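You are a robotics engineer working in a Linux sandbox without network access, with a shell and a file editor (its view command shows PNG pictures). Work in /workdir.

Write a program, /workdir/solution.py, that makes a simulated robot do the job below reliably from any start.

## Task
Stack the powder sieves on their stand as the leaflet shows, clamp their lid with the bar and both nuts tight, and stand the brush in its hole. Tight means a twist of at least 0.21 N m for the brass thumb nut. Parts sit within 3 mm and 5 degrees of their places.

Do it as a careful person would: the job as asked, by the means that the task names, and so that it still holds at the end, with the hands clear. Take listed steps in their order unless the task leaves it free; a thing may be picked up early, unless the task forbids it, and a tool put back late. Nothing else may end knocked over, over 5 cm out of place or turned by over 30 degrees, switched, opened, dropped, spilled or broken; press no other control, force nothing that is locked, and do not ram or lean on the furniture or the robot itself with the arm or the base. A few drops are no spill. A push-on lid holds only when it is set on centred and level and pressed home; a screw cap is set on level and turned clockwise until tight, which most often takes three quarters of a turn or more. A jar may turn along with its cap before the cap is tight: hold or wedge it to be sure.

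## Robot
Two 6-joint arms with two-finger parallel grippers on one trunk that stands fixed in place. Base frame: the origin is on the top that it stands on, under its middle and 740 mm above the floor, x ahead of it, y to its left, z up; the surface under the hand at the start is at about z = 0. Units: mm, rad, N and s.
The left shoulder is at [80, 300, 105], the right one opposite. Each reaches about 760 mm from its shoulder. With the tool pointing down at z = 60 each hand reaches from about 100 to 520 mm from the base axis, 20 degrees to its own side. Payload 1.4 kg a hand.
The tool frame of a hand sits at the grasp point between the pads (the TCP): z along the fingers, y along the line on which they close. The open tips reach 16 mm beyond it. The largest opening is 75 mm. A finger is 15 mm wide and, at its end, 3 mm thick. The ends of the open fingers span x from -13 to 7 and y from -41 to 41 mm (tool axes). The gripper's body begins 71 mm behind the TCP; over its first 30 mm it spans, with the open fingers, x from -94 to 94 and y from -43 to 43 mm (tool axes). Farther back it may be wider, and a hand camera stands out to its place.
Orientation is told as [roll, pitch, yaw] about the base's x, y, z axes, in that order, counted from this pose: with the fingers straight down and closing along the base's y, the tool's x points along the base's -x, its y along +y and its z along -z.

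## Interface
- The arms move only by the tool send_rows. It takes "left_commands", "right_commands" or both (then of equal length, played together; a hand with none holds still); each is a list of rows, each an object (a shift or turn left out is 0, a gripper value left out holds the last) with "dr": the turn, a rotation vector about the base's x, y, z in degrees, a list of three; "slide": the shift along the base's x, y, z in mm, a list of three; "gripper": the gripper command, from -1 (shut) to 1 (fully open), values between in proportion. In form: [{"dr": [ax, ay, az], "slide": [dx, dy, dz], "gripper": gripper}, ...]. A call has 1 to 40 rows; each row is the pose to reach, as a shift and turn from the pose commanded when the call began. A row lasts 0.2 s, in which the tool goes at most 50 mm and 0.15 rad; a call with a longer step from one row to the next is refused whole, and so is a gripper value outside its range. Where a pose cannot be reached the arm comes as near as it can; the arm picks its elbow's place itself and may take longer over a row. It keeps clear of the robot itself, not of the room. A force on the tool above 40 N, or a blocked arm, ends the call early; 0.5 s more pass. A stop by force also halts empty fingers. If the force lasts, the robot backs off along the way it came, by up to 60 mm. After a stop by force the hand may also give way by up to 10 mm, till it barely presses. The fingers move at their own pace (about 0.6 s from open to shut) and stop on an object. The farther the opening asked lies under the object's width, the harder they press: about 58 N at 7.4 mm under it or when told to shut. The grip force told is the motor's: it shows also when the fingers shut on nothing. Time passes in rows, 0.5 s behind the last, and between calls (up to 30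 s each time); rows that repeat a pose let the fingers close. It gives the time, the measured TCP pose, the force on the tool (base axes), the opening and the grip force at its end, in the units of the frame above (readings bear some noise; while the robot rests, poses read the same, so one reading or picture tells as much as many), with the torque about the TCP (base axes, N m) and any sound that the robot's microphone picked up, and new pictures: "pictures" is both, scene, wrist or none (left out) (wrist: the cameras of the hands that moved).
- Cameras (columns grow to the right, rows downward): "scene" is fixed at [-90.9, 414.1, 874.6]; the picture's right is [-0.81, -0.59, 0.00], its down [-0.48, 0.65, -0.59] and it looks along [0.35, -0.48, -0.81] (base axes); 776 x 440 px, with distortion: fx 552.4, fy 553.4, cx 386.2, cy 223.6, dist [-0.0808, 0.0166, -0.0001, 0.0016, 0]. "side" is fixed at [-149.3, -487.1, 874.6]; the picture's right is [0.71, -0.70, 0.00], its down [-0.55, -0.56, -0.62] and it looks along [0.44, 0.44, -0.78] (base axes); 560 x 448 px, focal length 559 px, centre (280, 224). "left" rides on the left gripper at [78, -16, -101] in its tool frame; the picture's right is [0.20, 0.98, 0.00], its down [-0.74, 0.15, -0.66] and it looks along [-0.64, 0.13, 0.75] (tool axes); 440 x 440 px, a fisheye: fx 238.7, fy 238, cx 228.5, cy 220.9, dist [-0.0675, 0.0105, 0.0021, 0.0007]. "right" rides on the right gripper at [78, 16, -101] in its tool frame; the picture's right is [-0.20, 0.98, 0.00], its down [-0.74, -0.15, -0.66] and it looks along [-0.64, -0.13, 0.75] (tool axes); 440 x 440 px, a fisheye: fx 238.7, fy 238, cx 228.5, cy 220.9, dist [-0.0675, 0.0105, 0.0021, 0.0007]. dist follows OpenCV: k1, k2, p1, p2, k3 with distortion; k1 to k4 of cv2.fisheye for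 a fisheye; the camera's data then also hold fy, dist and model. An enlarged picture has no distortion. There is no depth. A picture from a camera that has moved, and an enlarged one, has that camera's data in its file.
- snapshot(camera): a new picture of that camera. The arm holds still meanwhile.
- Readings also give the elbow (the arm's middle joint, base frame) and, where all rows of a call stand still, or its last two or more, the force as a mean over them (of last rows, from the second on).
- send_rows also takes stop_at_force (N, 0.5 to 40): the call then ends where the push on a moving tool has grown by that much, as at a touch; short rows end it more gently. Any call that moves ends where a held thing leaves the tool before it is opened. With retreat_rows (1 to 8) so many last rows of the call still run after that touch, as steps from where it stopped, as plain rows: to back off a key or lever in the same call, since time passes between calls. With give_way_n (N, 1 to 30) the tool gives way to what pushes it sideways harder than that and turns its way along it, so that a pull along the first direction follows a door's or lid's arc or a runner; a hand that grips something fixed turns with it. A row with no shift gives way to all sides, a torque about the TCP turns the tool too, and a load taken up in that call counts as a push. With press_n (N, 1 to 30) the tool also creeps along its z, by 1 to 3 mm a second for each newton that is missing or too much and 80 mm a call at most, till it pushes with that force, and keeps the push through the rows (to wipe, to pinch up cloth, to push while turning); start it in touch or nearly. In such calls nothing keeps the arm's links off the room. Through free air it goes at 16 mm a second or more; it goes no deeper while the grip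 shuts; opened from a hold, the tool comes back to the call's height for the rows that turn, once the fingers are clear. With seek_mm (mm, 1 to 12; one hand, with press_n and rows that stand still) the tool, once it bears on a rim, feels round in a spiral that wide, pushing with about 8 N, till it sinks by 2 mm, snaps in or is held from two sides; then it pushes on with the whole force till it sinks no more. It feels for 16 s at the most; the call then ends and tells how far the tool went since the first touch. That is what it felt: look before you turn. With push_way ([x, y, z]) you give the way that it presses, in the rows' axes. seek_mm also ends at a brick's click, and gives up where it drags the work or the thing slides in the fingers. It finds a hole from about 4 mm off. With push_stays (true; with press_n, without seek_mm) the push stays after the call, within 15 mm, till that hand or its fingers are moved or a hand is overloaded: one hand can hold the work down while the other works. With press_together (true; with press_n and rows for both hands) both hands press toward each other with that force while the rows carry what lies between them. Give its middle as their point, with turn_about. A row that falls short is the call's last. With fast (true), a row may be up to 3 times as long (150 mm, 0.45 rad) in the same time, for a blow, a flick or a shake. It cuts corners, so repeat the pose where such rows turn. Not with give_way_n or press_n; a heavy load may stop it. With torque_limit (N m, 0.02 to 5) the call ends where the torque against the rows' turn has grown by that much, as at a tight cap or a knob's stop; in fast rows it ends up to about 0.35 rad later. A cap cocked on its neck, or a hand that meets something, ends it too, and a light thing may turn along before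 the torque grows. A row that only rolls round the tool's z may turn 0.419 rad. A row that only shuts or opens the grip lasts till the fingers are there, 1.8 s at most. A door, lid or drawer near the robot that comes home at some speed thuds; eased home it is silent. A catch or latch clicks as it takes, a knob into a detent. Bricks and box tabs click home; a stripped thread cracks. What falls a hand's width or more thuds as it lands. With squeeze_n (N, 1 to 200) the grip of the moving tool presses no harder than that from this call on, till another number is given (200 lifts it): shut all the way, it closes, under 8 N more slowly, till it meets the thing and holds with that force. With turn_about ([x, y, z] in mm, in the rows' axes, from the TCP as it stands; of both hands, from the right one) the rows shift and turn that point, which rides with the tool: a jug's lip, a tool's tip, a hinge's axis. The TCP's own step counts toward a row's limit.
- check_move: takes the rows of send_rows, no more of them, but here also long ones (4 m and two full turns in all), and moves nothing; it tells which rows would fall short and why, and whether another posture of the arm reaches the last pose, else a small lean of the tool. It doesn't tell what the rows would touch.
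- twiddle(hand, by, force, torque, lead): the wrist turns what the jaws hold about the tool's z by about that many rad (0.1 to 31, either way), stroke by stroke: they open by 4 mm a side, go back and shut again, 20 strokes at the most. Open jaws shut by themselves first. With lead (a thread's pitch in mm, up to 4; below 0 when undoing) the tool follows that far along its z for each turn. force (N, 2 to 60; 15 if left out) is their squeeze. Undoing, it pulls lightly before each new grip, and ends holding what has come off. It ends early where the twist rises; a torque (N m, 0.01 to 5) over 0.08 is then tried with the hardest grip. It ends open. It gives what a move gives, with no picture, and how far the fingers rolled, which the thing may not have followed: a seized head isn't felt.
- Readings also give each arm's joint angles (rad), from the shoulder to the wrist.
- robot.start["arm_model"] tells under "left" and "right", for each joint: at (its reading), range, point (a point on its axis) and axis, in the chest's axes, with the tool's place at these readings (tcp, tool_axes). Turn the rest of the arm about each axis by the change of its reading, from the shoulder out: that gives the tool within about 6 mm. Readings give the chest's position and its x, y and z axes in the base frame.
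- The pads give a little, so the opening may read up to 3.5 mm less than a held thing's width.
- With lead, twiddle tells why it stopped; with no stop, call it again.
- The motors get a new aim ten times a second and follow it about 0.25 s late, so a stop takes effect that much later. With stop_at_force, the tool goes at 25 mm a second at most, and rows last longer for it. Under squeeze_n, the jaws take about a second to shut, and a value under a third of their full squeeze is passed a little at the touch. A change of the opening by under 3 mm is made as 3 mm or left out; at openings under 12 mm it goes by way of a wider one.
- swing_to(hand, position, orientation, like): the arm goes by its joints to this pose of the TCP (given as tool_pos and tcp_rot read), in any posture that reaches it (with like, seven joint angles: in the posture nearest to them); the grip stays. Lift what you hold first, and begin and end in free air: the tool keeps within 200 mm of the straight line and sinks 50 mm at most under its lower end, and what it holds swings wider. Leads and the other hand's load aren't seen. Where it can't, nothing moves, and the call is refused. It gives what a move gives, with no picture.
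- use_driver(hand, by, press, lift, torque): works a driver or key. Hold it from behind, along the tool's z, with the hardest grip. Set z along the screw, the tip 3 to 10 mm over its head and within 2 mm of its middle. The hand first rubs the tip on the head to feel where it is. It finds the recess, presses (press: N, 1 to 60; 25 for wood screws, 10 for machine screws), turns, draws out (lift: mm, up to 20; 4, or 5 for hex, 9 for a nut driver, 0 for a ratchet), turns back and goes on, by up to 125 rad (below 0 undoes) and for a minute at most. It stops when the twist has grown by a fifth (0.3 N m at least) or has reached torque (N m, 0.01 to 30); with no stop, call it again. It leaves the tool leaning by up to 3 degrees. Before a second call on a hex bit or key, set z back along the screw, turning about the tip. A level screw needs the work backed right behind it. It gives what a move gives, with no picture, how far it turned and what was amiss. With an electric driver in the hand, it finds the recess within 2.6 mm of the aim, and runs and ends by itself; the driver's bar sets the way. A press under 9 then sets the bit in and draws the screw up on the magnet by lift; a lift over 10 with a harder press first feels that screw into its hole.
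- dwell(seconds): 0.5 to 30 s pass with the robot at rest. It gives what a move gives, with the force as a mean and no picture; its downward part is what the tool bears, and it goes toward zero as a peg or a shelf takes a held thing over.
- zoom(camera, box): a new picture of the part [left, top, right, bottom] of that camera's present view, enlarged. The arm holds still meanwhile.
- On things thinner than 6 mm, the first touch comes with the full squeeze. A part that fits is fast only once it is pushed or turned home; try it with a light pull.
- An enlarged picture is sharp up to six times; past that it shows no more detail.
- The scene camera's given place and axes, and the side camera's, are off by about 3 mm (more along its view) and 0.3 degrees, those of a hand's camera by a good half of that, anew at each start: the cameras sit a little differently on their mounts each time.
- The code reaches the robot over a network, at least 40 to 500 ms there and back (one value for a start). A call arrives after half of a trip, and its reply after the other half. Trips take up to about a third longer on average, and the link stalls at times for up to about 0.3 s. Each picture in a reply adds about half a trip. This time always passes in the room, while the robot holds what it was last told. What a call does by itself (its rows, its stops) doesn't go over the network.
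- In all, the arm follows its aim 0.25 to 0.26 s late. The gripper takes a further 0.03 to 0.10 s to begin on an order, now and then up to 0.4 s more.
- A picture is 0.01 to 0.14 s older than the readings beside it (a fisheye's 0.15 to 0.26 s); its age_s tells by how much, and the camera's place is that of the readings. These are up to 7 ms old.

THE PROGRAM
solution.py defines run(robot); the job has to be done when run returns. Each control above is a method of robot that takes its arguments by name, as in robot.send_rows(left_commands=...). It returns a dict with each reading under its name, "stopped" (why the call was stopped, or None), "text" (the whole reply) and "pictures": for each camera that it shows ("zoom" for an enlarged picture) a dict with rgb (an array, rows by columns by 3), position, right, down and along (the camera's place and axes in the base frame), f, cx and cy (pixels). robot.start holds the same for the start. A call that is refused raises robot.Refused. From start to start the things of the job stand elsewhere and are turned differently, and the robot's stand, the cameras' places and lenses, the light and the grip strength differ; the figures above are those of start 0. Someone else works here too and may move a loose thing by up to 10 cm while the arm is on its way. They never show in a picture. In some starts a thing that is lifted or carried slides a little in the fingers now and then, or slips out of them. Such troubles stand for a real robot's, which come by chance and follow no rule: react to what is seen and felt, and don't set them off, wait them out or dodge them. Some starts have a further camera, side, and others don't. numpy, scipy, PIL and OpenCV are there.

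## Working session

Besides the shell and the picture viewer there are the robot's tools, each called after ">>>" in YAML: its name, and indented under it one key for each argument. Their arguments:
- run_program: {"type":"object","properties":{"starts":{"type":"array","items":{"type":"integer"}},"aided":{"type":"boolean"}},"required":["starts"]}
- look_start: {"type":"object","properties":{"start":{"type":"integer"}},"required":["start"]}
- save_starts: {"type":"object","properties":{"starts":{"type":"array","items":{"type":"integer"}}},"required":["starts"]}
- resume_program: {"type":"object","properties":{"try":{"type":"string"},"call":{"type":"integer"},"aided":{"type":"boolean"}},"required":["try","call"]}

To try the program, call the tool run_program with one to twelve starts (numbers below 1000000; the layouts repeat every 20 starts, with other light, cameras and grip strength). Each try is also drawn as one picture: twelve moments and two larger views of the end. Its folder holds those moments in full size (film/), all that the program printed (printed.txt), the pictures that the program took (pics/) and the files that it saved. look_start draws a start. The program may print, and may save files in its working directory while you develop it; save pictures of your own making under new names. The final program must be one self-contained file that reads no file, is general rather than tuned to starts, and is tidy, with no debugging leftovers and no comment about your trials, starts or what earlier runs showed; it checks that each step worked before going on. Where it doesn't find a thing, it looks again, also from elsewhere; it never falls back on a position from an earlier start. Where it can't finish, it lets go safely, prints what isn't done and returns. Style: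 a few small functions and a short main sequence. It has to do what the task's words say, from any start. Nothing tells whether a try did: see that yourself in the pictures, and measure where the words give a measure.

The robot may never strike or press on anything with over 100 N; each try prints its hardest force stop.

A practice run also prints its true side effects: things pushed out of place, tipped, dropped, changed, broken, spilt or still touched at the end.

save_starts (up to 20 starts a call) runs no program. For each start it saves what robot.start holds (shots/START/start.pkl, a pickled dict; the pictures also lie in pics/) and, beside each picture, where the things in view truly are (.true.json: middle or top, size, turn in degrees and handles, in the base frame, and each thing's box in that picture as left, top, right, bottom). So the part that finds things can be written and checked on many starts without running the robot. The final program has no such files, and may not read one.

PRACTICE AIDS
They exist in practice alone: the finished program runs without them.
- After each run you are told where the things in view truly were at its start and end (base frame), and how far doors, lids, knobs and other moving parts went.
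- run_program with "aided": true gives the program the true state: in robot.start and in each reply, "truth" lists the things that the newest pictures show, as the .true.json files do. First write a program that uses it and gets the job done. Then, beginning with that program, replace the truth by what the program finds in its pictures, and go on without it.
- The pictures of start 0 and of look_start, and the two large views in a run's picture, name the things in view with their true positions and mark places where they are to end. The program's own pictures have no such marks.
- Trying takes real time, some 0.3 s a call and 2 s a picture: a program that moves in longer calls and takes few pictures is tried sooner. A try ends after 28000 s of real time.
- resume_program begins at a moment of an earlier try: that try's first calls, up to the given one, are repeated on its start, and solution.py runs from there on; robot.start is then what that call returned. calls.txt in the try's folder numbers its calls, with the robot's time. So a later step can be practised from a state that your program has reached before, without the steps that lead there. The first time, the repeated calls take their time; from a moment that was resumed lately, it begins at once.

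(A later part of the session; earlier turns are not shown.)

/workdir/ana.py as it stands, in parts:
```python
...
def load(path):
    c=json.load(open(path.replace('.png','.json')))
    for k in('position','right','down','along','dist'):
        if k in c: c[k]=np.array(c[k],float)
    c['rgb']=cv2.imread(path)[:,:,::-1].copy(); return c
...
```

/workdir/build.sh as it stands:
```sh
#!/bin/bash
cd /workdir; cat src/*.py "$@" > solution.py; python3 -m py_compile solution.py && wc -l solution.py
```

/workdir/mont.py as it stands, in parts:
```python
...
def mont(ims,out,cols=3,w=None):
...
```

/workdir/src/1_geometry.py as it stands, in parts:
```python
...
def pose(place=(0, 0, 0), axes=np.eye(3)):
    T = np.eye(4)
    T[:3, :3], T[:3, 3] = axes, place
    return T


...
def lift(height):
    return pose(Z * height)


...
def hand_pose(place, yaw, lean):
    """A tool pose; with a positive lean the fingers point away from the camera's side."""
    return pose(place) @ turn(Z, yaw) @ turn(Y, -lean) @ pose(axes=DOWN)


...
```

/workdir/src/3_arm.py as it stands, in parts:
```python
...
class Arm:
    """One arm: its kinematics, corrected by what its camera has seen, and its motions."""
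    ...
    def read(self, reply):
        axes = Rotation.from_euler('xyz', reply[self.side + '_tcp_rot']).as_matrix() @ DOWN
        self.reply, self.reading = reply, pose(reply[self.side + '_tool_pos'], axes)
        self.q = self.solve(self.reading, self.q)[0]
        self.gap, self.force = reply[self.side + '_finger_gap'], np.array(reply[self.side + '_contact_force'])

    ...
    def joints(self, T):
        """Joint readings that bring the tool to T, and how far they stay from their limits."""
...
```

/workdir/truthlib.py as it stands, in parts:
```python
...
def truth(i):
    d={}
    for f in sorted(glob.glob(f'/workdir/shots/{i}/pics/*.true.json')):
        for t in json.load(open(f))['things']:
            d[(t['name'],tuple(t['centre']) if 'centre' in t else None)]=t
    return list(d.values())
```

```bash
cd /workdir && cat src/3_arm.py dev_survey.py mont.py truthlib.py
```

```text
# ---------------------------------------------------------------- the arms

FRICTION = np.array([1.5, 1.5, 2.5, 6, 8, 8]) * 1e-3
FINGER_RIM = [(7, 16, 3), (7, -6, 5), (7, -45, 20), (7, -66, 20), (-94, -66, 20), (-94, -55, 20), (-60, -42, 19),
              (-44, -28, 14), (-25, -8, 6), (-6, 16, 3), (7, 16, 3)]


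def gripper_balls(gap, sign):
    """Balls (x, y, z, radius) that outline the hand with its camera."""
    rims = [[(x, k * (gap / 2 + outer * thick), z) for x, z, thick in FINGER_RIM] for k in (-1, 1) for outer in (0, 1)]
    rims += [[(7, k * (gap / 2 + 20), -45), (-62, k * (gap / 2 + 20), -45)] for k in (-1, 1)]
    rims += [[(x, y, z) for x, y in ((3, 42), (3, -42), (-90, -42), (-90, 42), (3, 42))] for z in (-68, -95)]
    balls = [(*p, 0) for rim in rims for a, b in zip(rim, rim[1:]) for p in [a, *line(a, b, 7)[0]]]
    balls += [(-44, 0, z, 33) for z in range(-100, -200, -20)] + [(84, -17 * sign, -108, 21)]
    return np.array(balls + [(*p, 7) for p in line((-15, 0, -125), (80, -17 * sign, -108), 12)[0]])


class Arm:
    """One arm: its kinematics, corrected by what its camera has seen, and its motions."""

    def __init__(self, robot, side):
        self.robot, self.side, self.sign = robot, side, 1 if side == 'left' else -1
        model, chest = robot.start['arm_model'][side], np.array(robot.start['chest position'])
        used = [i for i, axis in enumerate(model['axis']) if norm(axis) > 0.5]
        self.rest, self.limits = np.array(model['at'])[used], np.array(model['range'])[used].T
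        self.pivots, self.axes = np.array(model['point'])[used] + chest, unit(np.array(model['axis'])[used])
        self.rest_tool = pose(model['tcp'] + chest, rot(rotvec(np.transpose(model['tool_axes']))))
        self.offsets, self.base = np.zeros(6), np.array([-270.0, -25.0, 0.0])
        self.sightings, self.bias, self.q = [], np.zeros(6), self.rest
        self.read(robot.start)
        self.aim = self.reading
        self.lens = picture = robot.start['pictures'][side]
        axes = rot(rotvec(np.transpose([picture['right'], picture['down'], picture['along']])))
        self.mount = inv(self.reading) @ pose(picture['position'], axes)
        fingers, _ = View(picture, self.mount).fit(FINGERS, pose(), slack=(2, 0.001), reaches=(8, 5, 3, 2))
        self.mount = inv(fingers) @ self.mount

    def read(self, reply):
        axes = Rotation.from_euler('xyz', reply[self.side + '_tcp_rot']).as_matrix() @ DOWN
        self.reply, self.reading = reply, pose(reply[self.side + '_tool_pos'], axes)
        self.q = self.solve(self.reading, self.q)[0]
        self.gap, self.force = reply[self.side + '_finger_gap'], np.array(reply[self.side + '_contact_force'])

    def chain(self, q):
        """The tool's pose as the motors tell it, and each joint's place and axis."""
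        T, pivots, axes = np.broadcast_to(np.eye(4), q.shape[:-1] + (4, 4)), [], []
        for i, (pivot, axis) in enumerate(zip(self.pivots, self.axes)):
            pivots.append(T[..., :3, :3] @ pivot + T[..., :3, 3])
            axes.append(T[..., :3, :3] @ axis)
            angle, cross = (q[..., i] - self.rest[i])[..., None, None], np.cross(np.eye(3), axis)
            screw = np.zeros((4, 4))
            screw[:3, :3], screw[:3, 3] = cross, -cross @ pivot
            T = T @ (np.eye(4) + np.sin(angle) * screw + (1 - np.cos(angle)) * screw @ screw)
        return T @ self.rest_tool, np.stack(pivots, -2), np.stack(axes, -2)

    def solve(self, T, q):
        for _ in range(40):
            at, pivots, axes = self.chain(q)
            error = difference(T, at) * np.repeat([1, 200], 3)
            if abs(error).max() < 0.01:
                break
            J = np.concatenate([np.cross(axes, at[..., None, :3, 3] - pivots), 200 * axes], -1)
            step = np.linalg.solve(J @ np.swapaxes(J, -1, -2) + 20 * np.eye(6), J @ error[..., None])[..., 0]
            q = np.clip(q + step / np.maximum(1, abs(step).max(-1, keepdims=True) / 0.5),
                        self.limits[0] - 0.2, self.limits[1] + 0.2)
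        return q, abs(error).max(-1) < 0.3

    def tool(self, q=None):
        """Where the tool truly is."""
        return pose(self.base) @ self.chain((self.q if q is None else q) + self.offsets)[0]

    def joints(self, T):
        """Joint readings that bring the tool to T, and how far they stay from their limits."""
        T = pose(-self.base) @ np.asarray(T)
        q = np.tile(self.rest, T.shape[:-2] + (1,))
        wrist = T[..., :3, 3] - 170 * T[..., :3, 2] - 44 * T[..., :3, 0] - self.pivots[0]
        q[..., 0] = np.arctan2(wrist[..., 1], wrist[..., 0]) * self.axes[0, 2]
        q[..., 5] = np.clip(-difference(T, self.chain(q)[0])[..., 5] * -self.axes[5, 2], -2, 2)
        q, reached = self.solve(T, q)
        q = q - self.offsets
        return q, np.where(reached, np.minimum(q - self.limits[0], self.limits[1] - q).min(-1), -1)

    def learn(self, stand):
        """Refit the joint errors and the base's place to a new sighting of the stand."""
        self.sightings.append((self.q, inv(stand) @ self.tool()))
        q, seen = map(np.array, zip(*self.sightings))

        def misfit(x):
            errors = difference(pose(x[6:]) @ self.chain(q + x[:6])[0], seen) / np.repeat([1.5, 0.005], 3)
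            return np.r_[errors.ravel(), x[:6] / [0.05, 0.04, 0.04, 0.04, 0.04, 0.05], x[8] / 3]

        x = least_squares(misfit, np.r_[self.offsets, self.base], loss='soft_l1', f_scale=2).x
        self.offsets, self.base = x[:6], x[6:]

    def look(self, points=None):
        """A picture of the hand's camera, enlarged on the points if any are given."""
        camera = self.tool() @ self.mount
        if points is None:
            return View(self.robot.snapshot(camera=self.side)['pictures'][self.side], camera)
        pixels = np.clip(View(self.lens, camera).project(points), 0, self.lens['rgb'].shape[1::-1])
        middle, half = (pixels.min(0) + pixels.max(0)) / 2, max(np.ptp(pixels, axis=0).max() / 2 + 4, 30)
        box = np.clip([middle - half, middle + half], 0, self.lens['rgb'].shape[1::-1]).astype(int)
        return View(self.robot.zoom(camera=self.side, box=box.ravel().tolist())['pictures']['zoom'], camera)

    def rows(self, poses):
        steps = difference(np.array(poses), self.aim)
        return [{'slide': step[:3].tolist(), 'dr': np.degrees(step[3:]).tolist()} for step in steps]

    def send(self, poses, grip=None, **options):
        """Command poses as the motors tell them; gives the reason if the call was stopped."""
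        for first in range(0, len(poses), 40):
            part = poses[first:first + 40]
            rows = self.rows(part)
            if grip is not None:
                rows[0]['gripper'] = float(np.clip(grip / 37.5 - 1, -1, 1))
            self.read(self.robot.send_rows(**{self.side + '_commands': rows}, **options))
            self.aim = part[-1]
            if self.reply['stopped'] or 'short' in self.reply['text']:
                self.aim = self.reading
                return self.reply['stopped'] or 'fell short'

    def track(self, corners, step=30):
        """Poses to command for a way through these joint angles, each joint led by its friction."""
        way, last = [], self.q
        for q in corners:
            ends = self.chain(np.linspace(last, q, 5))[0]
            moves = difference(ends[1:], ends[:-1])
            count = 1 + int(4 * max(norm(moves[:, :3], axis=1).max() / step, norm(moves[:, 3:], axis=1).max() / 0.11))
            lead = FRICTION * np.clip((q - last) / 0.002, -1, 1)
            way += list(np.linspace(last, q, count + 1)[1:] + lead + self.bias)
            last = q
        return list(self.chain(np.clip(way + way[-1:], self.limits[0] + 0.005, self.limits[1] - 0.005))[0])

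    def follow(self, corners, step=30, **options):
        return self.send(self.track(corners, step), **options)

import pickle
np.set_printoptions(precision=2,suppress=True,linewidth=170)
def corners(shape): return np.array([[x,y,z] for x in(-50,50) for y in(-115,85) for z in(12,32)]+[[0,62,228],[0,-62,228]],float)
def run(robot):
    out=open('log.txt','w'); LOG=[]
    tr=robot.start['truth']; S=np.array([t['centre'] for t in tr if t['name']=='sieve stand'][0])*[1,1,0]+[0,15,0]
    arms=[Arm(robot,s) for s in('left','right')]
    def at(a,p,yaw,lean):
        T=hand_pose(np.array(p)*(1,a.sign,1),yaw*a.sign,lean)
        q,m=a.joints(pose(a.base)@T); 
        if m<.02: print('unreach',p,yaw,lean,q,m,file=out)
        return q
    for a in arms: a.follow([at(a,(395,300,165),0,8),at(a,(350,320,290),0,35)])
    for a in arms:
        for k,(p,yaw,lean) in enumerate([((240,200,295),-45,36),((310,230,290),-95,36),((190,200,295),-10,42),((330,320,250),-20,30),((260,320,160),-35,3),((290,340,160),30,3),((410,330,140),-60,5),((420,320,130),5,0)]):
            r=a.follow([at(a,p,yaw,lean)]); v=a.look(); s=s2=0; T=pose()
            if k==0: T,s=v.search(STAND,[pose((x,y,0)) for x in(-50,0,50) for y in(-120,-60,0,60,120)],40)
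            elif v.shows(v.project(corners(0))).mean()>.6: T,s=v.search(STAND,[pose()],25)
            if s>.45:
                z=a.look(apply(T,corners(0))); T2,s2=z.fit(STAND,T)
                if s2>.45: a.learn(T2); T=T2
            print(a.side,k,r,'%.2f %.2f'%(s,s2),T[:3,3],np.degrees(rotvec(T[:3,:3])),'off',np.degrees(a.offsets),a.base+S,file=out)
            LOG.append([a.side,k,v.lens,a.q])
        a.follow([at(a,(395,310,165),0,8),at(a,(350,320,290),0,35)])
        for l in LOG:
            if l[0]==a.side: l.append(a.tool(l[3])@a.mount); l.append(a.tool(l[3]))
    pickle.dump((S,tr,LOG),open('log.pkl','wb')); out.close()
import sys,cv2,numpy as np
def mont(ims,out,cols=3,w=None):
    ims=[cv2.imread(i) if isinstance(i,str) else i for i in ims]
    if w: ims=[cv2.resize(i,(w,int(i.shape[0]*w/i.shape[1])),interpolation=cv2.INTER_AREA if w<i.shape[1] else cv2.INTER_CUBIC) for i in ims]
    H=max(i.shape[0] for i in ims);W=max(i.shape[1] for i in ims)
    rows=(len(ims)+cols-1)//cols
    M=np.zeros((rows*H,cols*W,3),np.uint8)
    for k,i in enumerate(ims):
        M[k//cols*H:k//cols*H+i.shape[0],k%cols*W:k%cols*W+i.shape[1]]=i
    cv2.imwrite(out,M)
if __name__=='__main__':
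    mont(sys.argv[4:],sys.argv[1],int(sys.argv[2]),int(sys.argv[3]) or None)
import json,glob
def truth(i):
    d={}
    for f in sorted(glob.glob(f'/workdir/shots/{i}/pics/*.true.json')):
        for t in json.load(open(f))['things']:
            d[(t['name'],tuple(t['centre']) if 'centre' in t else None)]=t
    return list(d.values())
```

View /workdir/start0/pics/000_scene.png

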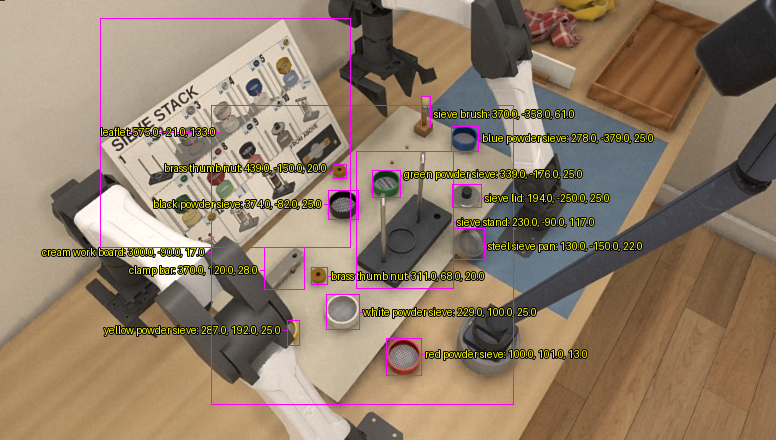

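View /workdir/start0/pics/000_side.png

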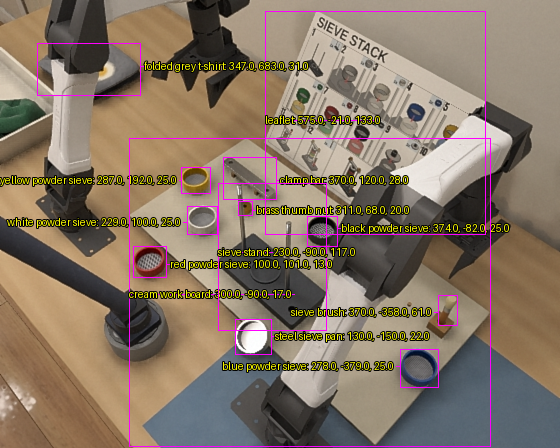

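```bash
cd /workdir && python3 -c "
from truthlib import truth
import pickle
for t in truth(0): print(t)
s=pickle.load(open('shots/0/start.pkl','rb'))
print(s['arm_model']['left'])
print(s.keys())
"; cat kin.py; cat vis.py | grep -n -A25 'def show'
```

```text
{'name': 'steel sieve pan', 'centre': [130.0, -150.0, 22.0], 'size': [56.0, 56.0, 26.0], 'yaw': -162.0, 'tilt': 26, 'foot_top_z': [-5.0, 48.0], 'box': [235, 319, 271, 354]}
{'name': 'white powder sieve', 'centre': [229.0, 100.0, 25.0], 'size': [56.0, 56.0, 26.0], 'yaw': 172.0, 'tilt': 0, 'foot_top_z': [12.0, 38.0], 'box': [187, 206, 217, 234]}
{'name': 'blue powder sieve', 'centre': [278.0, -379.0, 25.0], 'size': [56.0, 56.0, 26.0], 'yaw': 90.0, 'tilt': 0, 'foot_top_z': [12.0, 38.0], 'box': [400, 349, 438, 387]}
{'name': 'yellow powder sieve', 'centre': [287.0, 192.0, 25.0], 'size': [56.0, 56.0, 26.0], 'yaw': -170.0, 'tilt': 0, 'foot_top_z': [12.0, 38.0], 'box': [181, 167, 210, 193]}
{'name': 'green powder sieve', 'centre': [339.0, -176.0, 25.0], 'size': [56.0, 56.0, 26.0], 'yaw': -152.0, 'tilt': 0, 'foot_top_z': [12.0, 38.0]}
{'name': 'red powder sieve', 'centre': [100.0, 101.0, 13.0], 'size': [56.0, 56.0, 26.0], 'yaw': -30.0, 'tilt': 0, 'foot_top_z': [0.0, 26.0], 'box': [133, 246, 166, 277]}
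{'name': 'black powder sieve', 'centre': [374.0, -82.0, 25.0], 'size': [56.0, 56.0, 26.0], 'yaw': -14.0, 'tilt': 0, 'foot_top_z': [12.0, 38.0], 'box': [307, 216, 337, 246]}
{'name': 'sieve lid', 'centre': [194.0, -250.0, 25.0], 'size': [56.0, 56.0, 26.0], 'yaw': -158.0, 'tilt': 0, 'foot_top_z': [12.0, 38.0]}
{'name': 'clamp bar', 'centre': [370.0, 120.0, 28.0], 'size': [140.0, 24.0, 8.0], 'yaw': -90.0, 'tilt': 0, 'foot_top_z': [24.0, 32.0], 'box': [223, 157, 276, 199]}
{'name': 'sieve brush', 'centre': [370.0, -358.0, 61.0], 'size': [17.0, 17.0, 97.0], 'yaw': -90.0, 'tilt': 0, 'foot_top_z': [12.0, 109.0], 'box': [438, 295, 457, 325]}
{'name': 'brass thumb nut', 'centre': [311.0, 68.0, 20.0], 'size': [28.0, 28.0, 16.0], 'yaw': -143.0, 'tilt': 0, 'foot_top_z': [12.0, 28.0], 'box': [238, 201, 252, 215]}
{'name': 'brass thumb nut', 'centre': [439.0, -150.0, 20.0], 'size': [28.0, 28.0, 16.0], 'yaw': -116.0, 'tilt': 0, 'foot_top_z': [12.0, 28.0]}
{'name': 'cream work board', 'centre': [300.0, -90.0, 17.0], 'size': [630.0, 320.0, 34.0], 'yaw': -90.0, 'tilt': 0, 'foot_top_z': [0.0, 34.0], 'box': [129, 138, 490, 446]}
{'name': 'sieve stand', 'centre': [230.0, -90.0, 117.0], 'size': [190.0, 90.0, 211.0], 'yaw': -90.0, 'tilt': 0, 'foot_top_z': [12.0, 223.0], 'box': [218, 183, 326, 330]}
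{'name': 'leaflet', 'centre': [575.0, -21.0, 133.0], 'size': [420.0, 193.0, 265.0], 'yaw': -91.0, 'tilt': 0, 'foot_top_z': [0.0, 265.0], 'box': [265, 11, 485, 234]}
{'name': 'folded grey t-shirt', 'centre': [347.0, 683.0, 31.0], 'size': [189.0, 229.0, 21.0], 'yaw': 1.0, 'tilt': 0, 'foot_top_z': [21.0, 42.0], 'box': [37, 43, 140, 95]}
{'at': [0.00471, 0.43337, 0.0, 1.27496, 1.42646, 1.56085, 0.01239], 'range': [[-2.58309, 3.01942], [-1.53589, 2.05949], [0.0, 0.0], [0.03491, 3.05433], [-1.53589, 1.53589], [0.03491, 3.10669], [-2.05949, 2.05949]], 'point': [[60.0, 300.0, -40.9], [80.0, 299.9, 0.0], [80.0, 299.9, 0.0], [190.9, 299.4, 239.6], [441.8, 298.2, 265.4], [481.8, 298.0, 191.7], [442.5, 297.8, 156.2]], 'axis': [[0.0, 0.0, -1.0], [0.0048, 1.0, 0.0], [0.0, 0.0, 0.0], [0.0048, 1.0, 0.0], [0.0048, 1.0, 0.0], [1.0, -0.0048, 0.0068], [-0.0067, 0.01, 0.9999]], 'slides': [False, False, False, False, False, False, False], 'tcp': [399.4, 296.2, 24.9], 'tool_axes': [[-1.0, -0.0076, -0.0066], [-0.0075, 0.9999, -0.0101], [0.0067, -0.01, -0.9999]]}
dict_keys(['stopped', 'text', 'clock', 'left_tool_pos', 'left_tcp_rot', 'left_contact_force', 'left_moment', 'left_finger_gap', 'left_grasp_force', 'left_joint angles', 'left_elbow', 'right_tool_pos', 'right_tcp_rot', 'right_contact_force', 'right_moment', 'right_finger_gap', 'right_grasp_force', 'right_joint angles', 'right_elbow', 'chest position', 'chest axes', 'pictures', 'arm_model'])
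import numpy as np, pickle
from scipy.spatial.transform import Rotation as Rot
DOWN=np.diag([-1.,1,-1])
class Arm:
    def __init__(s,start,side):
        m=start['arm_model'][side]; k=[0,1,3,4,5,6]
        s.q0=np.array(m['at'])[k]; s.lim=np.array(m['range'])[k]
        c=np.array(start['chest position'])
        s.pt=np.array(m['point'])[k]+c; s.ax=np.array(m['axis'])[k]; s.ax/=np.linalg.norm(s.ax,axis=1)[:,None]
        s.p0=np.array(m['tcp'])+c; s.R0=Rot.from_matrix(np.array(m['tool_axes']).T).as_matrix()
    def fk(s,q,full=False):
        R=np.eye(3);t=np.zeros(3);P=[];A=[]
        for a,p,d in zip(s.ax,s.pt,q-s.q0):
            P.append(R@p+t);A.append(R@a)
            r=Rot.from_rotvec(a*d).as_matrix()
            t=t+R@(p-r@p);R=R@r
        if full: return R@s.p0+t,R@s.R0,np.array(P),np.array(A)
        return R@s.p0+t,R@s.R0
    def ik(s,p,R,q=None,clip=True):
        if q is None:
            q=s.q0.copy(); az=np.arctan2(p[1]-s.pt[0][1],p[0]-s.pt[0][0]); q[0]=az*s.ax[0][2]
        for i in range(60):
            pp,RR,P,A=s.fk(q,True)
            e=np.r_[p-pp,200*Rot.from_matrix(R@RR.T).as_rotvec()]
            if np.abs(e).max()<.01: break
            J=np.vstack([np.cross(A,pp-P).T,200*A.T])
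            d=np.linalg.solve(J.T@J+25*np.eye(6),J.T@e)
            q=q+d/max(1,np.abs(d).max()/.4)
            if clip:q=np.clip(q,*s.lim.T)
        return q,np.abs(e).max()
def ori(yaw=0,pitch=0,roll=0):
    return Rot.from_euler('xyz',[roll,pitch,yaw],degrees=True).as_matrix()@DOWN
103:def show(v,items,s=2):
104-    im=cv2.resize(v.rgb[:,:,::-1],None,fx=s,fy=s,interpolation=cv2.INTER_CUBIC).copy()
105-    for shape,T in items:
106-        P,u,n=outline(v,shape,T)
107-        for p in (u+.5)*s-.5: cv2.circle(im,(int(p[0]*16),int(p[1]*16)),12,(255,0,255),-1,cv2.LINE_AA,4)
108-    return im
109-def shift_search(v,shape,T,rng=40):
110-    P,u,n=outline(v,shape,T)
111-    if len(P)<10: return T
112-    gx,gy=cv2.Sobel(v.img,-1,1,0)/8,cv2.Sobel(v.img,-1,0,1)/8
113-    Z=((gx+1j*gy)**2).sum(2); Z=Z/(np.abs(Z)+4**2); Z=cv2.GaussianBlur(np.dstack([Z.real,Z.imag]).astype(np.float32),(0,0),2)
114-    Z=np.pad(Z,((rng,rng),(rng,rng),(0,0))); S=0
115-    for (x,y),m in zip(u.round().astype(int),(n[:,0]+1j*n[:,1])**2): S=S+Z[y:y+2*rng+1,x:x+2*rng+1]@np.float32([m.real,m.imag])
116-    dy,dx=np.array(np.unravel_index(S.argmax(),S.shape))-rng
117-    c=P.mean(0); a=unit(c-v.eye); B=np.linalg.svd(a[None])[2][1:]
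118-    J=np.stack([v.project(c+b)-v.project(c) for b in B],1); d=np.linalg.solve(J,[dx,dy])@B
119-    R=rot(np.cross(a,d)/np.linalg.norm(c-v.eye))
120-    return pose(v.eye-R@v.eye,R)@T
```

```bash
cd /workdir && cat > t8.py <<'E'
import pickle,sys
exec(''.join(open(f).read() for f in ['src/1_geometry.py','src/2_vision.py','src/3_arm.py']))
np.set_printoptions(precision=2,suppress=True,linewidth=170)
class R: start=pickle.load(open('shots/0/start.pkl','rb'))
a=Arm(R,'left')
for p,yaw,lean in [((240,200,295),-45,36),((310,230,270),-80,36),((310,230,260),-95,36),((300,200,250),-80,30),((190,200,280),-10,42),((200,200,270),-10,42),((330,320,250),-20,30),((260,320,160),-35,3),((290,340,160),30,3),((410,330,140),-60,5),((420,320,130),5,0)]:
    T=hand_pose(p,yaw,lean); q,m=a.joints(pose(a.base)@T); C=T@a.mount
    g=C[:3,3]-C[:3,2]*C[2,3]/C[2,2]
    print(p,yaw,lean,q,'%.2f'%m,'cam',C[:3,3],'looks at',g)
E
python3 t8.py
```

```text
(240, 200, 295) -45 36 [ 0.39 -0.4   1.48  1.47  1.34 -0.33] 0.07 cam [144.8  275.73 330.38] looks at [1244.75 -557.39    0.  ]
(310, 230, 270) -80 36 [ 0.04 -0.02  1.27  1.74  0.96 -1.31] -1.00 cam [275.46 346.64 305.38] looks at [ 666.6  -867.34    0.  ]
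(310, 230, 260) -95 36 [ 0.03  0.08  1.19  1.74  0.94 -1.64] -1.00 cam [306.82 351.61 295.38] looks at [ 368.36 -880.53    0.  ]
(300, 200, 250) -80 30 [ 0.23 -0.08  1.39  1.6   1.09 -1.11] -0.06 cam [266.21 312.35 297.82] looks at [ 528.92 -491.18    0.  ]
(190, 200, 280) -10 42 [ 1.02 -0.57  1.65  1.53  2.1   0.7 ] 0.00 cam [ 65.59 207.96 302.55] looks at [2355.67  116.32    0.  ]
(200, 200, 270) -10 42 [ 0.94 -0.59  1.71  1.45  2.05  0.62] 0.09 cam [ 75.59 207.96 292.55] looks at [2289.98  119.34    0.  ]
(330, 320, 250) -20 30 [-0.15 -0.18  1.5   1.35  1.33 -0.45] 0.19 cam [215.81 346.91 297.82] looks at [1043.04  172.67    0.  ]
(260, 320, 160) -35 3 [ 0.   -0.17  1.83  1.43  1.54 -0.61] 0.10 cam [184.85 355.82 255.5 ] looks at [409.92 255.83  -0.  ]
(290, 340, 160) 30 3 [-0.22 -0.03  1.7   1.41  1.59  0.31] 0.12 cam [225.78 287.03 255.5 ] looks at [411.52 448.76  -0.  ]
(410, 330, 140) -60 5 [-0.01  0.35  1.34  1.41  1.49 -1.06] 0.13 cam [355.39 397.06 232.58] looks at [511.86 214.95   0.  ]
(420, 320, 130) 5 0 [-0.06  0.54  1.12  1.48  1.57  0.03] 0.05 cam [344.5  299.58 229.66] looks at [535.78 356.94   0.  ]
```

```bash
cd /workdir && sed -i 's/((310,230,290),-95,36),((190,200,295),-10,42)/((280,210,230),-80,30),((200,200,270),-10,42)/' dev_survey.py && ./build.sh dev_survey.py
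```

```text
419 solution.py
```

>>> run_program:
  starts: [0,3]
  aided: true

```text
start 0: the program ran to its end; ended at 64 s after 43 calls; force stops 0; side effects: none; picture: runs/007_start0/film.png
truly, at the start (base frame, mm): steel sieve pan middle [130.0, -150.0, 22.0], turned -162.0 degrees; white powder sieve middle [229.0, 100.0, 25.0], turned 172.0 degrees; blue powder sieve middle [278.0, -379.0, 25.0], turned 90.0 degrees; yellow powder sieve middle [287.0, 192.0, 25.0], turned -170.0 degrees; green powder sieve middle [339.0, -176.0, 25.0], turned -152.0 degrees; red powder sieve middle [100.0, 101.0, 13.0], turned -30.0 degrees; black powder sieve middle [374.0, -82.0, 25.0], turned -14.0 degrees; sieve lid middle [194.0, -250.0, 25.0], turned -158.0 degrees; clamp bar middle [370.0, 120.0, 28.0], turned -90.0 degrees; sieve brush middle [370.0, -358.0, 61.0], turned -90.0 degrees; brass thumb nut middle [311.0, 68.0, 20.0], turned -143.0 degrees; brass thumb nut middle [439.0, -150.0, 20.0], turned -116.0 degrees; cream work board middle [300.0, -90.0, 17.0], turned -90.0 degrees; sieve stand middle [230.0, -90.0, 117.0], turned -90.0 degrees; leaflet middle [575.0, -21.0, 133.0], turned -91.0 degrees; folded grey t-shirt middle [347.0, 683.0, 31.0], turned 1.0 degrees
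truly, at the end (base frame, mm): steel sieve pan middle [130.0, -150.0, 22.0], turned -162.0 degrees; white powder sieve middle [229.0, 100.0, 25.0], turned 172.0 degrees; blue powder sieve middle [278.0, -379.0, 25.0], turned 90.0 degrees; yellow powder sieve middle [287.0, 192.0, 25.0], turned -170.0 degrees; green powder sieve middle [339.0, -176.0, 25.0], turned -152.0 degrees; red powder sieve middle [100.0, 101.0, 13.0], turned -30.0 degrees; black powder sieve middle [374.0, -82.0, 25.0], turned -14.0 degrees; sieve lid middle [194.0, -250.0, 25.0], turned -158.0 degrees; clamp bar middle [370.0, 120.0, 28.0], turned -90.0 degrees; sieve brush middle [370.0, -358.0, 61.0], turned -90.0 degrees; brass thumb nut middle [311.0, 68.0, 20.0], turned -143.0 degrees; brass thumb nut middle [439.0, -150.0, 20.0], turned -116.0 degrees; cream work board middle [300.0, -90.0, 17.0], turned -90.0 degrees; sieve stand middle [230.0, -90.0, 117.0], turned -90.0 degrees; leaflet middle [575.0, -21.0, 133.0], turned -91.0 degrees; folded grey t-shirt middle [347.0, 683.0, 31.0], turned 1.0 degrees

start 3: the program ran to its end; ended at 62 s after 46 calls; force stops 0; side effects: none; picture: runs/007_start3/film.png
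truly, at the start (base frame, mm): steel sieve pan middle [156.0, -41.0, 13.0], turned 163.0 degrees; white powder sieve middle [295.0, 137.0, 25.0], turned -133.0 degrees; blue powder sieve middle [481.0, -315.0, 25.0], turned -155.0 degrees; yellow powder sieve middle [338.0, 268.0, 25.0], turned -168.0 degrees; green powder sieve middle [318.0, -195.0, 25.0], turned -109.0 degrees; red powder sieve middle [203.0, 267.0, 25.0], turned 48.0 degrees; black powder sieve middle [456.0, 43.0, 25.0], turned -159.0 degrees; sieve lid middle [158.0, -250.0, 13.0], turned -100.0 degrees; clamp bar middle [420.0, 170.0, 28.0], turned -90.0 degrees; sieve brush middle [420.0, -308.0, 61.0], turned -90.0 degrees; brass thumb nut middle [425.0, -77.0, 20.0], turned 149.0 degrees; brass thumb nut middle [452.0, -187.0, 20.0], turned 49.0 degrees; cream work board middle [350.0, -40.0, 17.0], turned -90.0 degrees; sieve stand middle [280.0, -40.0, 117.0], turned -90.0 degrees; leaflet middle [629.0, -40.0, 133.0], turned -89.0 degrees; divider middle [315.0, -650.0, 34.0], turned 0.0 degrees
truly, at the end (base frame, mm): steel sieve pan middle [156.0, -41.0, 13.0], turned 163.0 degrees; white powder sieve middle [295.0, 137.0, 25.0], turned -133.0 degrees; blue powder sieve middle [481.0, -315.0, 25.0], turned -155.0 degrees; yellow powder sieve middle [338.0, 268.0, 25.0], turned -168.0 degrees; green powder sieve middle [318.0, -195.0, 25.0], turned -109.0 degrees; red powder sieve middle [203.0, 267.0, 25.0], turned 48.0 degrees; black powder sieve middle [456.0, 43.0, 25.0], turned -159.0 degrees; sieve lid middle [158.0, -250.0, 13.0], turned -100.0 degrees; clamp bar middle [420.0, 170.0, 28.0], turned -90.0 degrees; sieve brush middle [420.0, -308.0, 61.0], turned -90.0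 degrees; brass thumb nut middle [425.0, -77.0, 20.0], turned 149.0 degrees; brass thumb nut middle [452.0, -187.0, 20.0], turned 49.0 degrees; sieve stand middle [280.0, -40.0, 117.0], turned -90.0 degrees; cream work board middle [350.0, -40.0, 17.0], turned -90.0 degrees; divider middle [315.0, -650.0, 34.0], turned 0.0 degrees; slotted block middle [315.0, -650.0, 10.0], turned 0.0 degrees
```

```bash
cd /workdir && cat runs/007_start0/log.txt runs/007_start3/log.txt; ls runs/007_start0/pics | head -50; python3 - <<'E'
import pickle,cv2
from mont import mont
S,tr,L=pickle.load(open('runs/007_start0/log.pkl','rb'))
mont([l[2]['rgb'][:,:,::-1].copy() for l in L],'v/a.png',4,400)
E
```

```text
left 0 None 0.67 0.70 [-47.48 -97.37  -3.5 ] [-0.12  3.71  1.66] off [ 0.39 -1.02  0.14 -2.02  0.51 -1.95] [-8.97 -3.12 -1.07]
unreach (280, 210, 230) -80 30 [ 0.2  -0.17  1.57  1.58  1.08 -1.1 ] -0.040326442383213035
left 1 None 0.59 0.56 [-1.85  0.16  0.52] [0.11 0.43 0.31] off [ 0.24 -0.77 -0.09 -2.16  0.39 -2.28] [-10.03  -3.02  -1.78]
left 2 None 0.00 0.00 [0. 0. 0.] [0. 0. 0.] off [ 0.24 -0.77 -0.09 -2.16  0.39 -2.28] [-10.03  -3.02  -1.78]
left 3 None 0.00 0.00 [0. 0. 0.] [0. 0. 0.] off [ 0.24 -0.77 -0.09 -2.16  0.39 -2.28] [-10.03  -3.02  -1.78]
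left 4 None 0.74 0.73 [-3.83  0.88 -1.49] [ 0.41  0.35 -0.34] off [ 0.12 -0.63 -0.18 -2.34  0.22 -2.23] [-11.    -2.58  -2.24]
left 5 None 0.00 0.00 [0. 0. 0.] [0. 0. 0.] off [ 0.12 -0.63 -0.18 -2.34  0.22 -2.23] [-11.    -2.58  -2.24]
left 6 None 0.63 0.67 [-0.63 -1.64  0.41] [ 0.14 -0.01 -0.04] off [-0.1  -0.19 -0.64 -2.27  0.13 -2.42] [-12.78  -2.59  -2.85]
unreach (420, 320, 130) 5 0 [-0.06  0.54  1.13  1.52  1.57  0.07] 0.011837797124712779
left 7 None 0.00 0.00 [0. 0. 0.] [0. 0. 0.] off [-0.1  -0.19 -0.64 -2.27  0.13 -2.42] [-12.78  -2.59  -2.85]
right 0 None 0.71 0.75 [-28.47 -92.93   8.7 ] [ 0.86 -2.64  1.51] off [-0.62  0.85  0.52  1.18  0.3   0.88] [-0.49  0.28  0.32]
unreach (280, 210, 230) -80 30 [ 0.22 -0.2   1.56  1.52  1.08 -1.15] 0.016272166433692448
right 1 None 0.65 0.69 [-1.61 -0.33  0.32] [-0.08  0.07  0.01] off [-0.83  1.09  0.31  1.17  0.19  0.69] [-1.21  0.45 -0.09]
right 2 None 0.00 0.00 [0. 0. 0.] [0. 0. 0.] off [-0.83  1.09  0.31  1.17  0.19  0.69] [-1.21  0.45 -0.09]
right 3 None 0.00 0.00 [0. 0. 0.] [0. 0. 0.] off [-0.83  1.09  0.31  1.17  0.19  0.69] [-1.21  0.45 -0.09]
right 4 None 0.77 0.78 [-8.24 -1.68 -1.68] [0.01 0.66 0.32] off [0.07 0.33 0.18 1.6  0.42 1.72] [ 4.74 -1.27 -2.03]
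right 5 None 0.00 0.00 [0. 0. 0.] [0. 0. 0.] off [0.07 0.33 0.18 1.6  0.42 1.72] [ 4.74 -1.27 -2.03]
right 6 None 0.00 0.00 [0. 0. 0.] [0. 0. 0.] off [0.07 0.33 0.18 1.6  0.42 1.72] [ 4.74 -1.27 -2.03]
right 7 None 0.00 0.00 [0. 0. 0.] [0. 0. 0.] off [0.07 0.33 0.18 1.6  0.42 1.72] [ 4.74 -1.27 -2.03]
left 0 None 0.73 0.78 [ 14.08 -50.65   2.22] [-0.97  1.96  2.9 ] off [ 1.2  -0.33  0.32 -0.87  0.4  -2.39] [-4.36  0.11 -0.62]
unreach (280, 210, 230) -80 30 [ 0.19 -0.18  1.57  1.56  1.08 -1.09] -0.01987980202777684
left 1 None 0.68 0.76 [-3.82  3.78 -4.95] [0.98 0.48 0.01] off [-0.71 -0.32  0.13 -0.41 -0.8  -4.13] [-5.05 -4.43 -1.05]
left 2 None 0.75 0.72 [0.26 0.06 2.94] [ 0.06  0.09 -0.07] off [-0.78 -0.6   0.54 -0.59 -0.84 -4.15] [-4.88 -4.77 -1.14]
left 3 None 0.00 0.00 [0. 0. 0.] [0. 0. 0.] off [-0.78 -0.6   0.54 -0.59 -0.84 -4.15] [-4.88 -4.77 -1.14]
left 4 None 0.73 0.76 [-5.4  -0.55 -3.37] [ 0.24  0.09 -0.34] off [-0.81 -0.26 -0.27 -0.14 -0.91 -4.1 ] [-4.63 -4.35 -2.78]
left 5 None 0.00 0.00 [0. 0. 0.] [0. 0. 0.] off [-0.81 -0.26 -0.27 -0.14 -0.91 -4.1 ] [-4.63 -4.35 -2.78]
left 6 None 0.72 0.69 [-2.35  0.54 -0.21] [0.14 0.12 0.  ] off [-0.79 -0.14 -0.6   0.05 -0.94 -4.08] [-4.37 -4.23 -3.74]
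left 7 None 0.00 0.00 [0. 0. 0.] [0. 0. 0.] off [-0.79 -0.14 -0.6   0.05 -0.94 -4.08] [-4.37 -4.23 -3.74]
right 0 None 0.75 0.75 [ 24.61 -45.81  10.98] [-1.05 -4.29  3.4 ] off [-1.43  0.94  1.33  0.58 -1.12  3.11] [-2.81 -6.35 -0.36]
unreach (280, 210, 230) -80 30 [ 0.24 -0.2   1.55  1.53  1.11 -1.19] 0.004917369971481067
right 1 None 0.71 0.75 [ 0.2  -1.34 -3.03] [ 0.6  -0.25 -0.33] off [-0.07 -1.39  1.68  2.39 -0.41  4.21] [13.81 -3.2  -1.57]
right 2 None 0.75 0.71 [ 4.28 -1.45  2.73] [ 0.4  -0.03 -0.2 ] off [-0.45 -0.49  1.46  1.84 -0.57  3.75] [ 7.89 -3.57 -1.24]
right 3 None 0.00 0.00 [0. 0. 0.] [0. 0. 0.] off [-0.45 -0.49  1.46  1.84 -0.57  3.75] [ 7.89 -3.57 -1.24]
right 4 None 0.71 0.73 [-6.54 -1.98 -4.73] [-0.57  0.2   0.4 ] off [-0.6  -0.29  0.55  2.5  -0.77  3.73] [ 9.09 -3.18 -3.54]
right 5 None 0.00 0.00 [0. 0. 0.] [0. 0. 0.] off [-0.6  -0.29  0.55  2.5  -0.77  3.73] [ 9.09 -3.18 -3.54]
right 6 None 0.73 0.72 [-2.33 -4.71 -0.09] [-0.6  -0.34  0.14] off [-0.49  0.2  -0.27  2.91 -0.87  3.86] [ 8.73 -3.6  -5.96]
right 7 None 0.00 0.00 [0. 0. 0.] [0. 0. 0.] off [-0.49  0.2  -0.27  2.91 -0.87  3.86] [ 8.73 -3.6  -5.96]
000_left.json
000_left.png
000_right.json
000_right.png
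000_scene.json
000_scene.png
000_side.json
000_side.png
005_left.json
005_left.png
006_zoom.json
006_zoom.png
008_left.json
008_left.png
009_zoom.json
009_zoom.png
012_left.json
012_left.png
014_left.json
014_left.png
017_left.json
017_left.png
018_zoom.json
018_zoom.png
020_left.json
020_left.png
023_left.json
023_left.png
024_zoom.json
024_zoom.png
026_left.json
026_left.png
030_right.json
030_right.png
031_zoom.json
031_zoom.png
034_right.json
034_right.png
035_zoom.json
035_zoom.png
037_right.json
037_right.png
040_right.json
040_right.png
042_right.json
042_right.png
043_zoom.json
043_zoom.png
046_right.json
046_right.png
```

View /workdir/v/a.png

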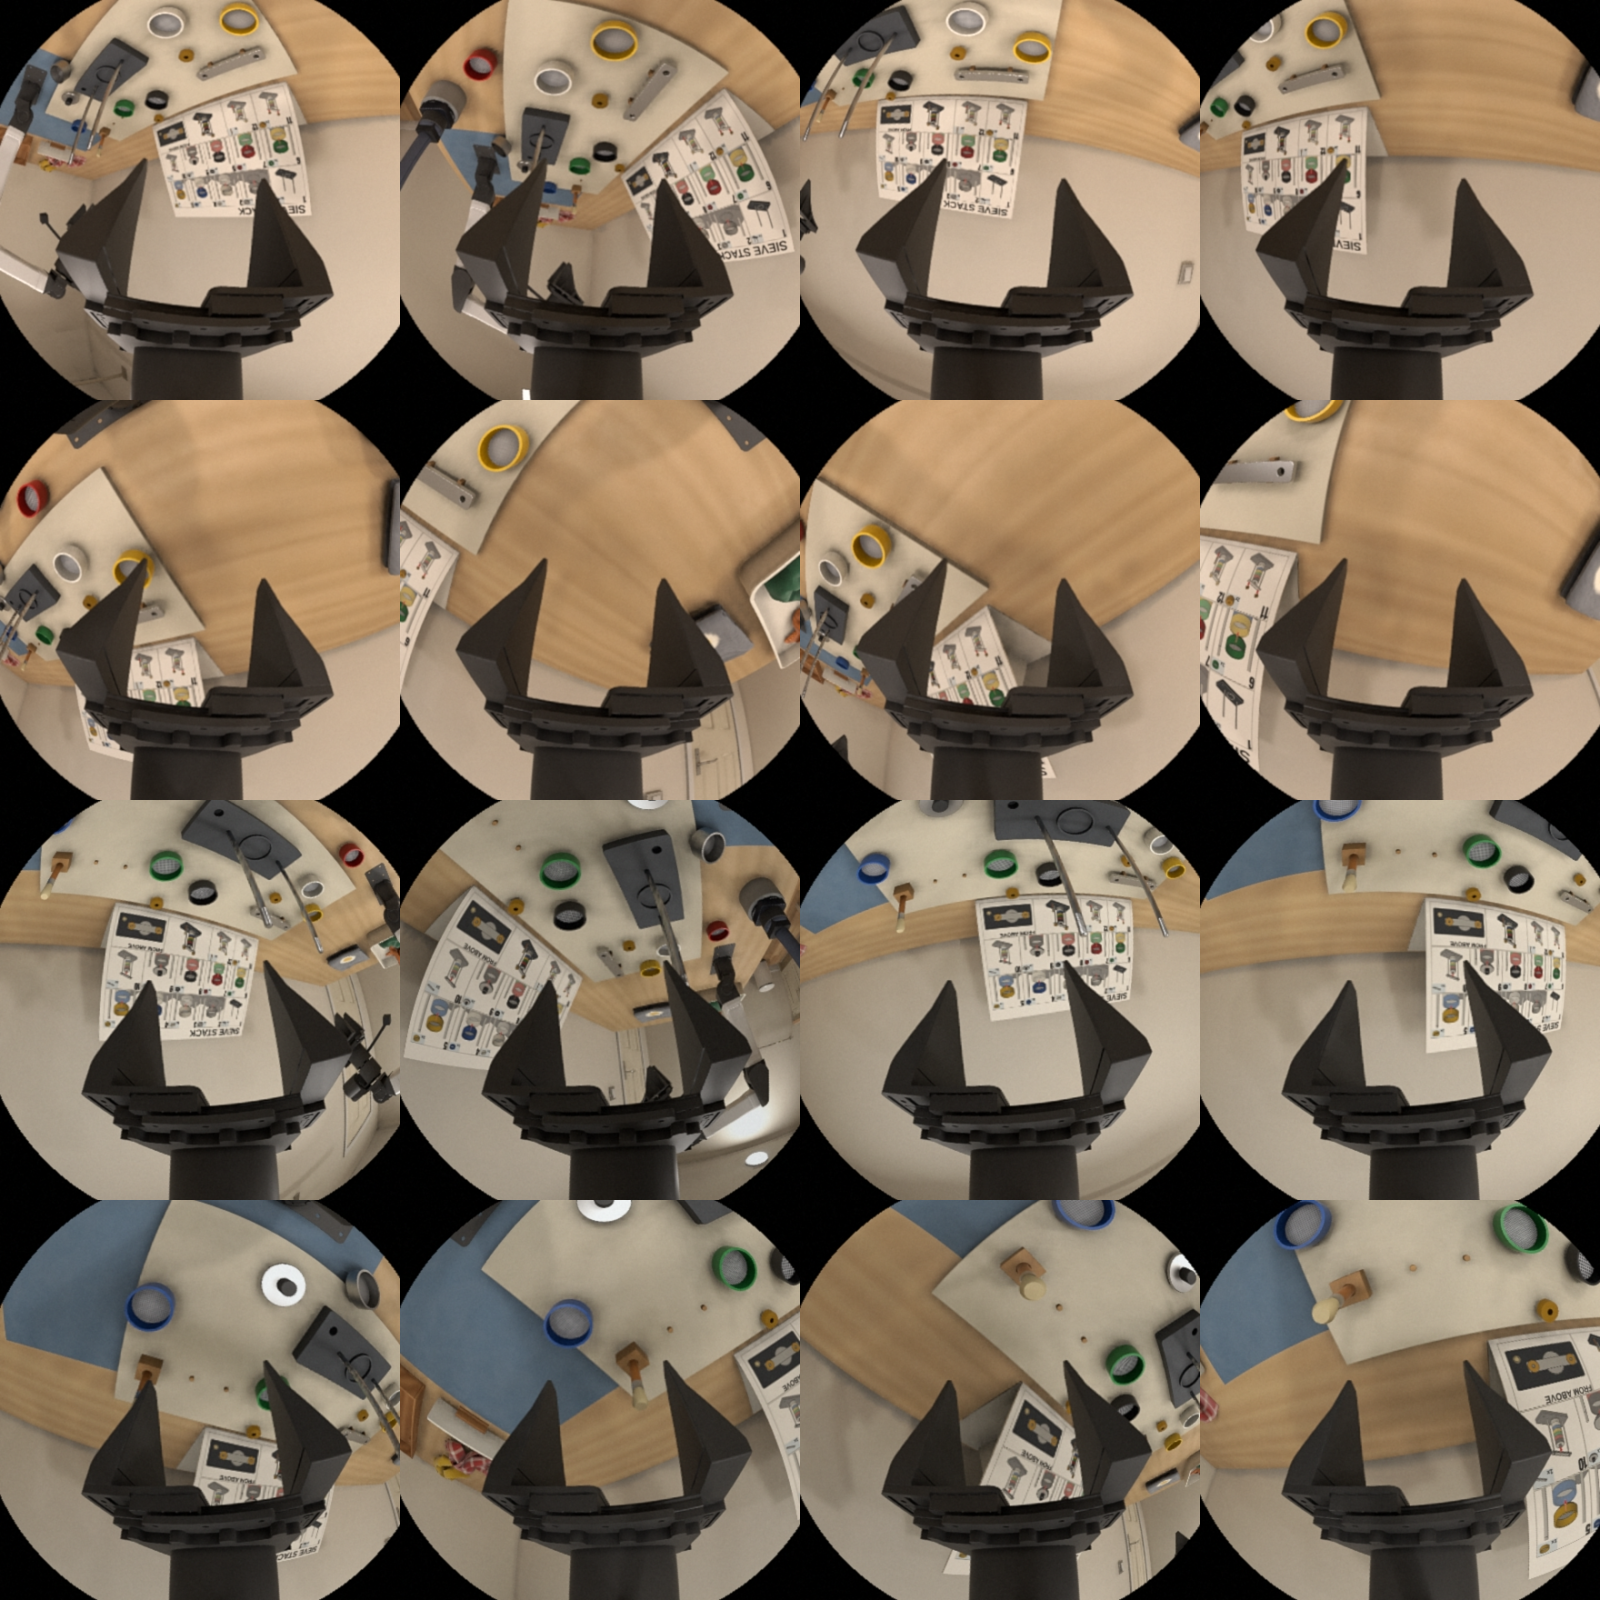

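```bash
cd /workdir && cat > t8.py <<'E'
import pickle,sys
exec(''.join(open(f).read() for f in ['src/1_geometry.py','src/2_vision.py','src/3_arm.py']))
np.set_printoptions(precision=2,suppress=True,linewidth=170)
class R: start=pickle.load(open('shots/0/start.pkl','rb'))
a=Arm(R,'left'); a.base=np.zeros(3)
zs=np.arange(40,301,10)
for x in (230,280):
  for y in (125,75,25,-25,-75,-125):
    s=''
    for lean in (0,10,15,20,25,30,35,40,45):
        q,m=a.joints([hand_pose((x,y,z),0,lean)@lift(-13) for z in zs])
        ok=m>0.05
        s+=' %2d:%3s-%3s'%(lean,zs[ok].min() if ok.any() else '-',zs[ok].max() if ok.any() else '-')
    print(x,'%4d'%y,s)
E
python3 t8.py; python3 - <<'E'
import sys; sys.path.insert(0,'/workdir')
from truthlib import truth
for i in range(20):
    print(i,[t['centre'][:2] for t in truth(i) if t['name']=='sieve stand'],end='; ')
E
```

```text
230  125   0: 40-150 10: 40-180 15: 40-190 20: 40-200 25: 40-210 30: 40-220 35: 40-230 40: 40-240 45: 40-250
230   75   0: 40-150 10: 40-170 15: 40-180 20: 40-200 25: 40-210 30: 40-220 35: 40-230 40: 40-240 45: 40-250
230   25   0: 40-140 10: 40-160 15: 40-170 20: 40-190 25: 40-200 30: 40-210 35: 40-220 40: 40-230 45: 40-230
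230  -25   0: 40-120 10: 40-150 15: 40-160 20: 40-170 25: 40-180 30: 40-190 35: 40-200 40: 40-210 45: 40-220
230  -75   0: 40- 90 10: 40-120 15: 40-130 20: 40-140 25: 40-150 30: 40-170 35: 40-180 40: 40-190 45: 40-190
230 -125   0: 40- 50 10: 40- 80 15: 40- 90 20: 40-110 25: 40-120 30: 40-130 35: 40-140 40: 40-150 45: 40-160
280  125   0: 40-150 10: 40-180 15: 40-200 20: 40-210 25: 40-230 30: 40-250 35: 40-260 40: 40-280 45: 40-300
280   75   0: 40-140 10: 40-170 15: 40-190 20: 40-200 25: 40-220 30: 40-230 35: 40-250 40: 40-270 45: 40-280
280   25   0: 40-120 10: 40-160 15: 40-170 20: 40-190 25: 40-200 30: 40-220 35: 40-230 40: 40-250 45: 40-270
280  -25   0: 40-100 10: 40-140 15: 40-150 20: 40-170 25: 40-180 30: 40-200 35: 40-210 40: 40-230 45: 40-240
280  -75   0: 40- 70 10: 40-110 15: 40-120 20: 40-140 25: 40-150 30: 40-170 35: 40-180 40: 40-200 45: 40-220
280 -125   0:  --  - 10: 40- 60 15: 40- 80 20: 40- 90 25: 40-110 30: 40-130 35: 40-140 40: 40-160 45: 40-170
0 [[230.0, -90.0]]; 1 [[280.0, -90.0]]; 2 [[280.0, 10.0]]; 3 [[280.0, -40.0]]; 4 [[280.0, 10.0]]; 5 [[280.0, 60.0]]; 6 [[230.0, 110.0]]; 7 [[280.0, -90.0]]; 8 [[280.0, 60.0]]; 9 [[280.0, 10.0]]; 10 [[280.0, 10.0]]; 11 [[280.0, -90.0]]; 12 [[280.0, 110.0]]; 13 [[280.0, 60.0]]; 14 [[280.0, -90.0]]; 15 [[280.0, -90.0]]; 16 [[280.0, -90.0]]; 17 [[280.0, 10.0]]; 18 [[280.0, 10.0]]; 19 [[280.0, 10.0]]; 
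```

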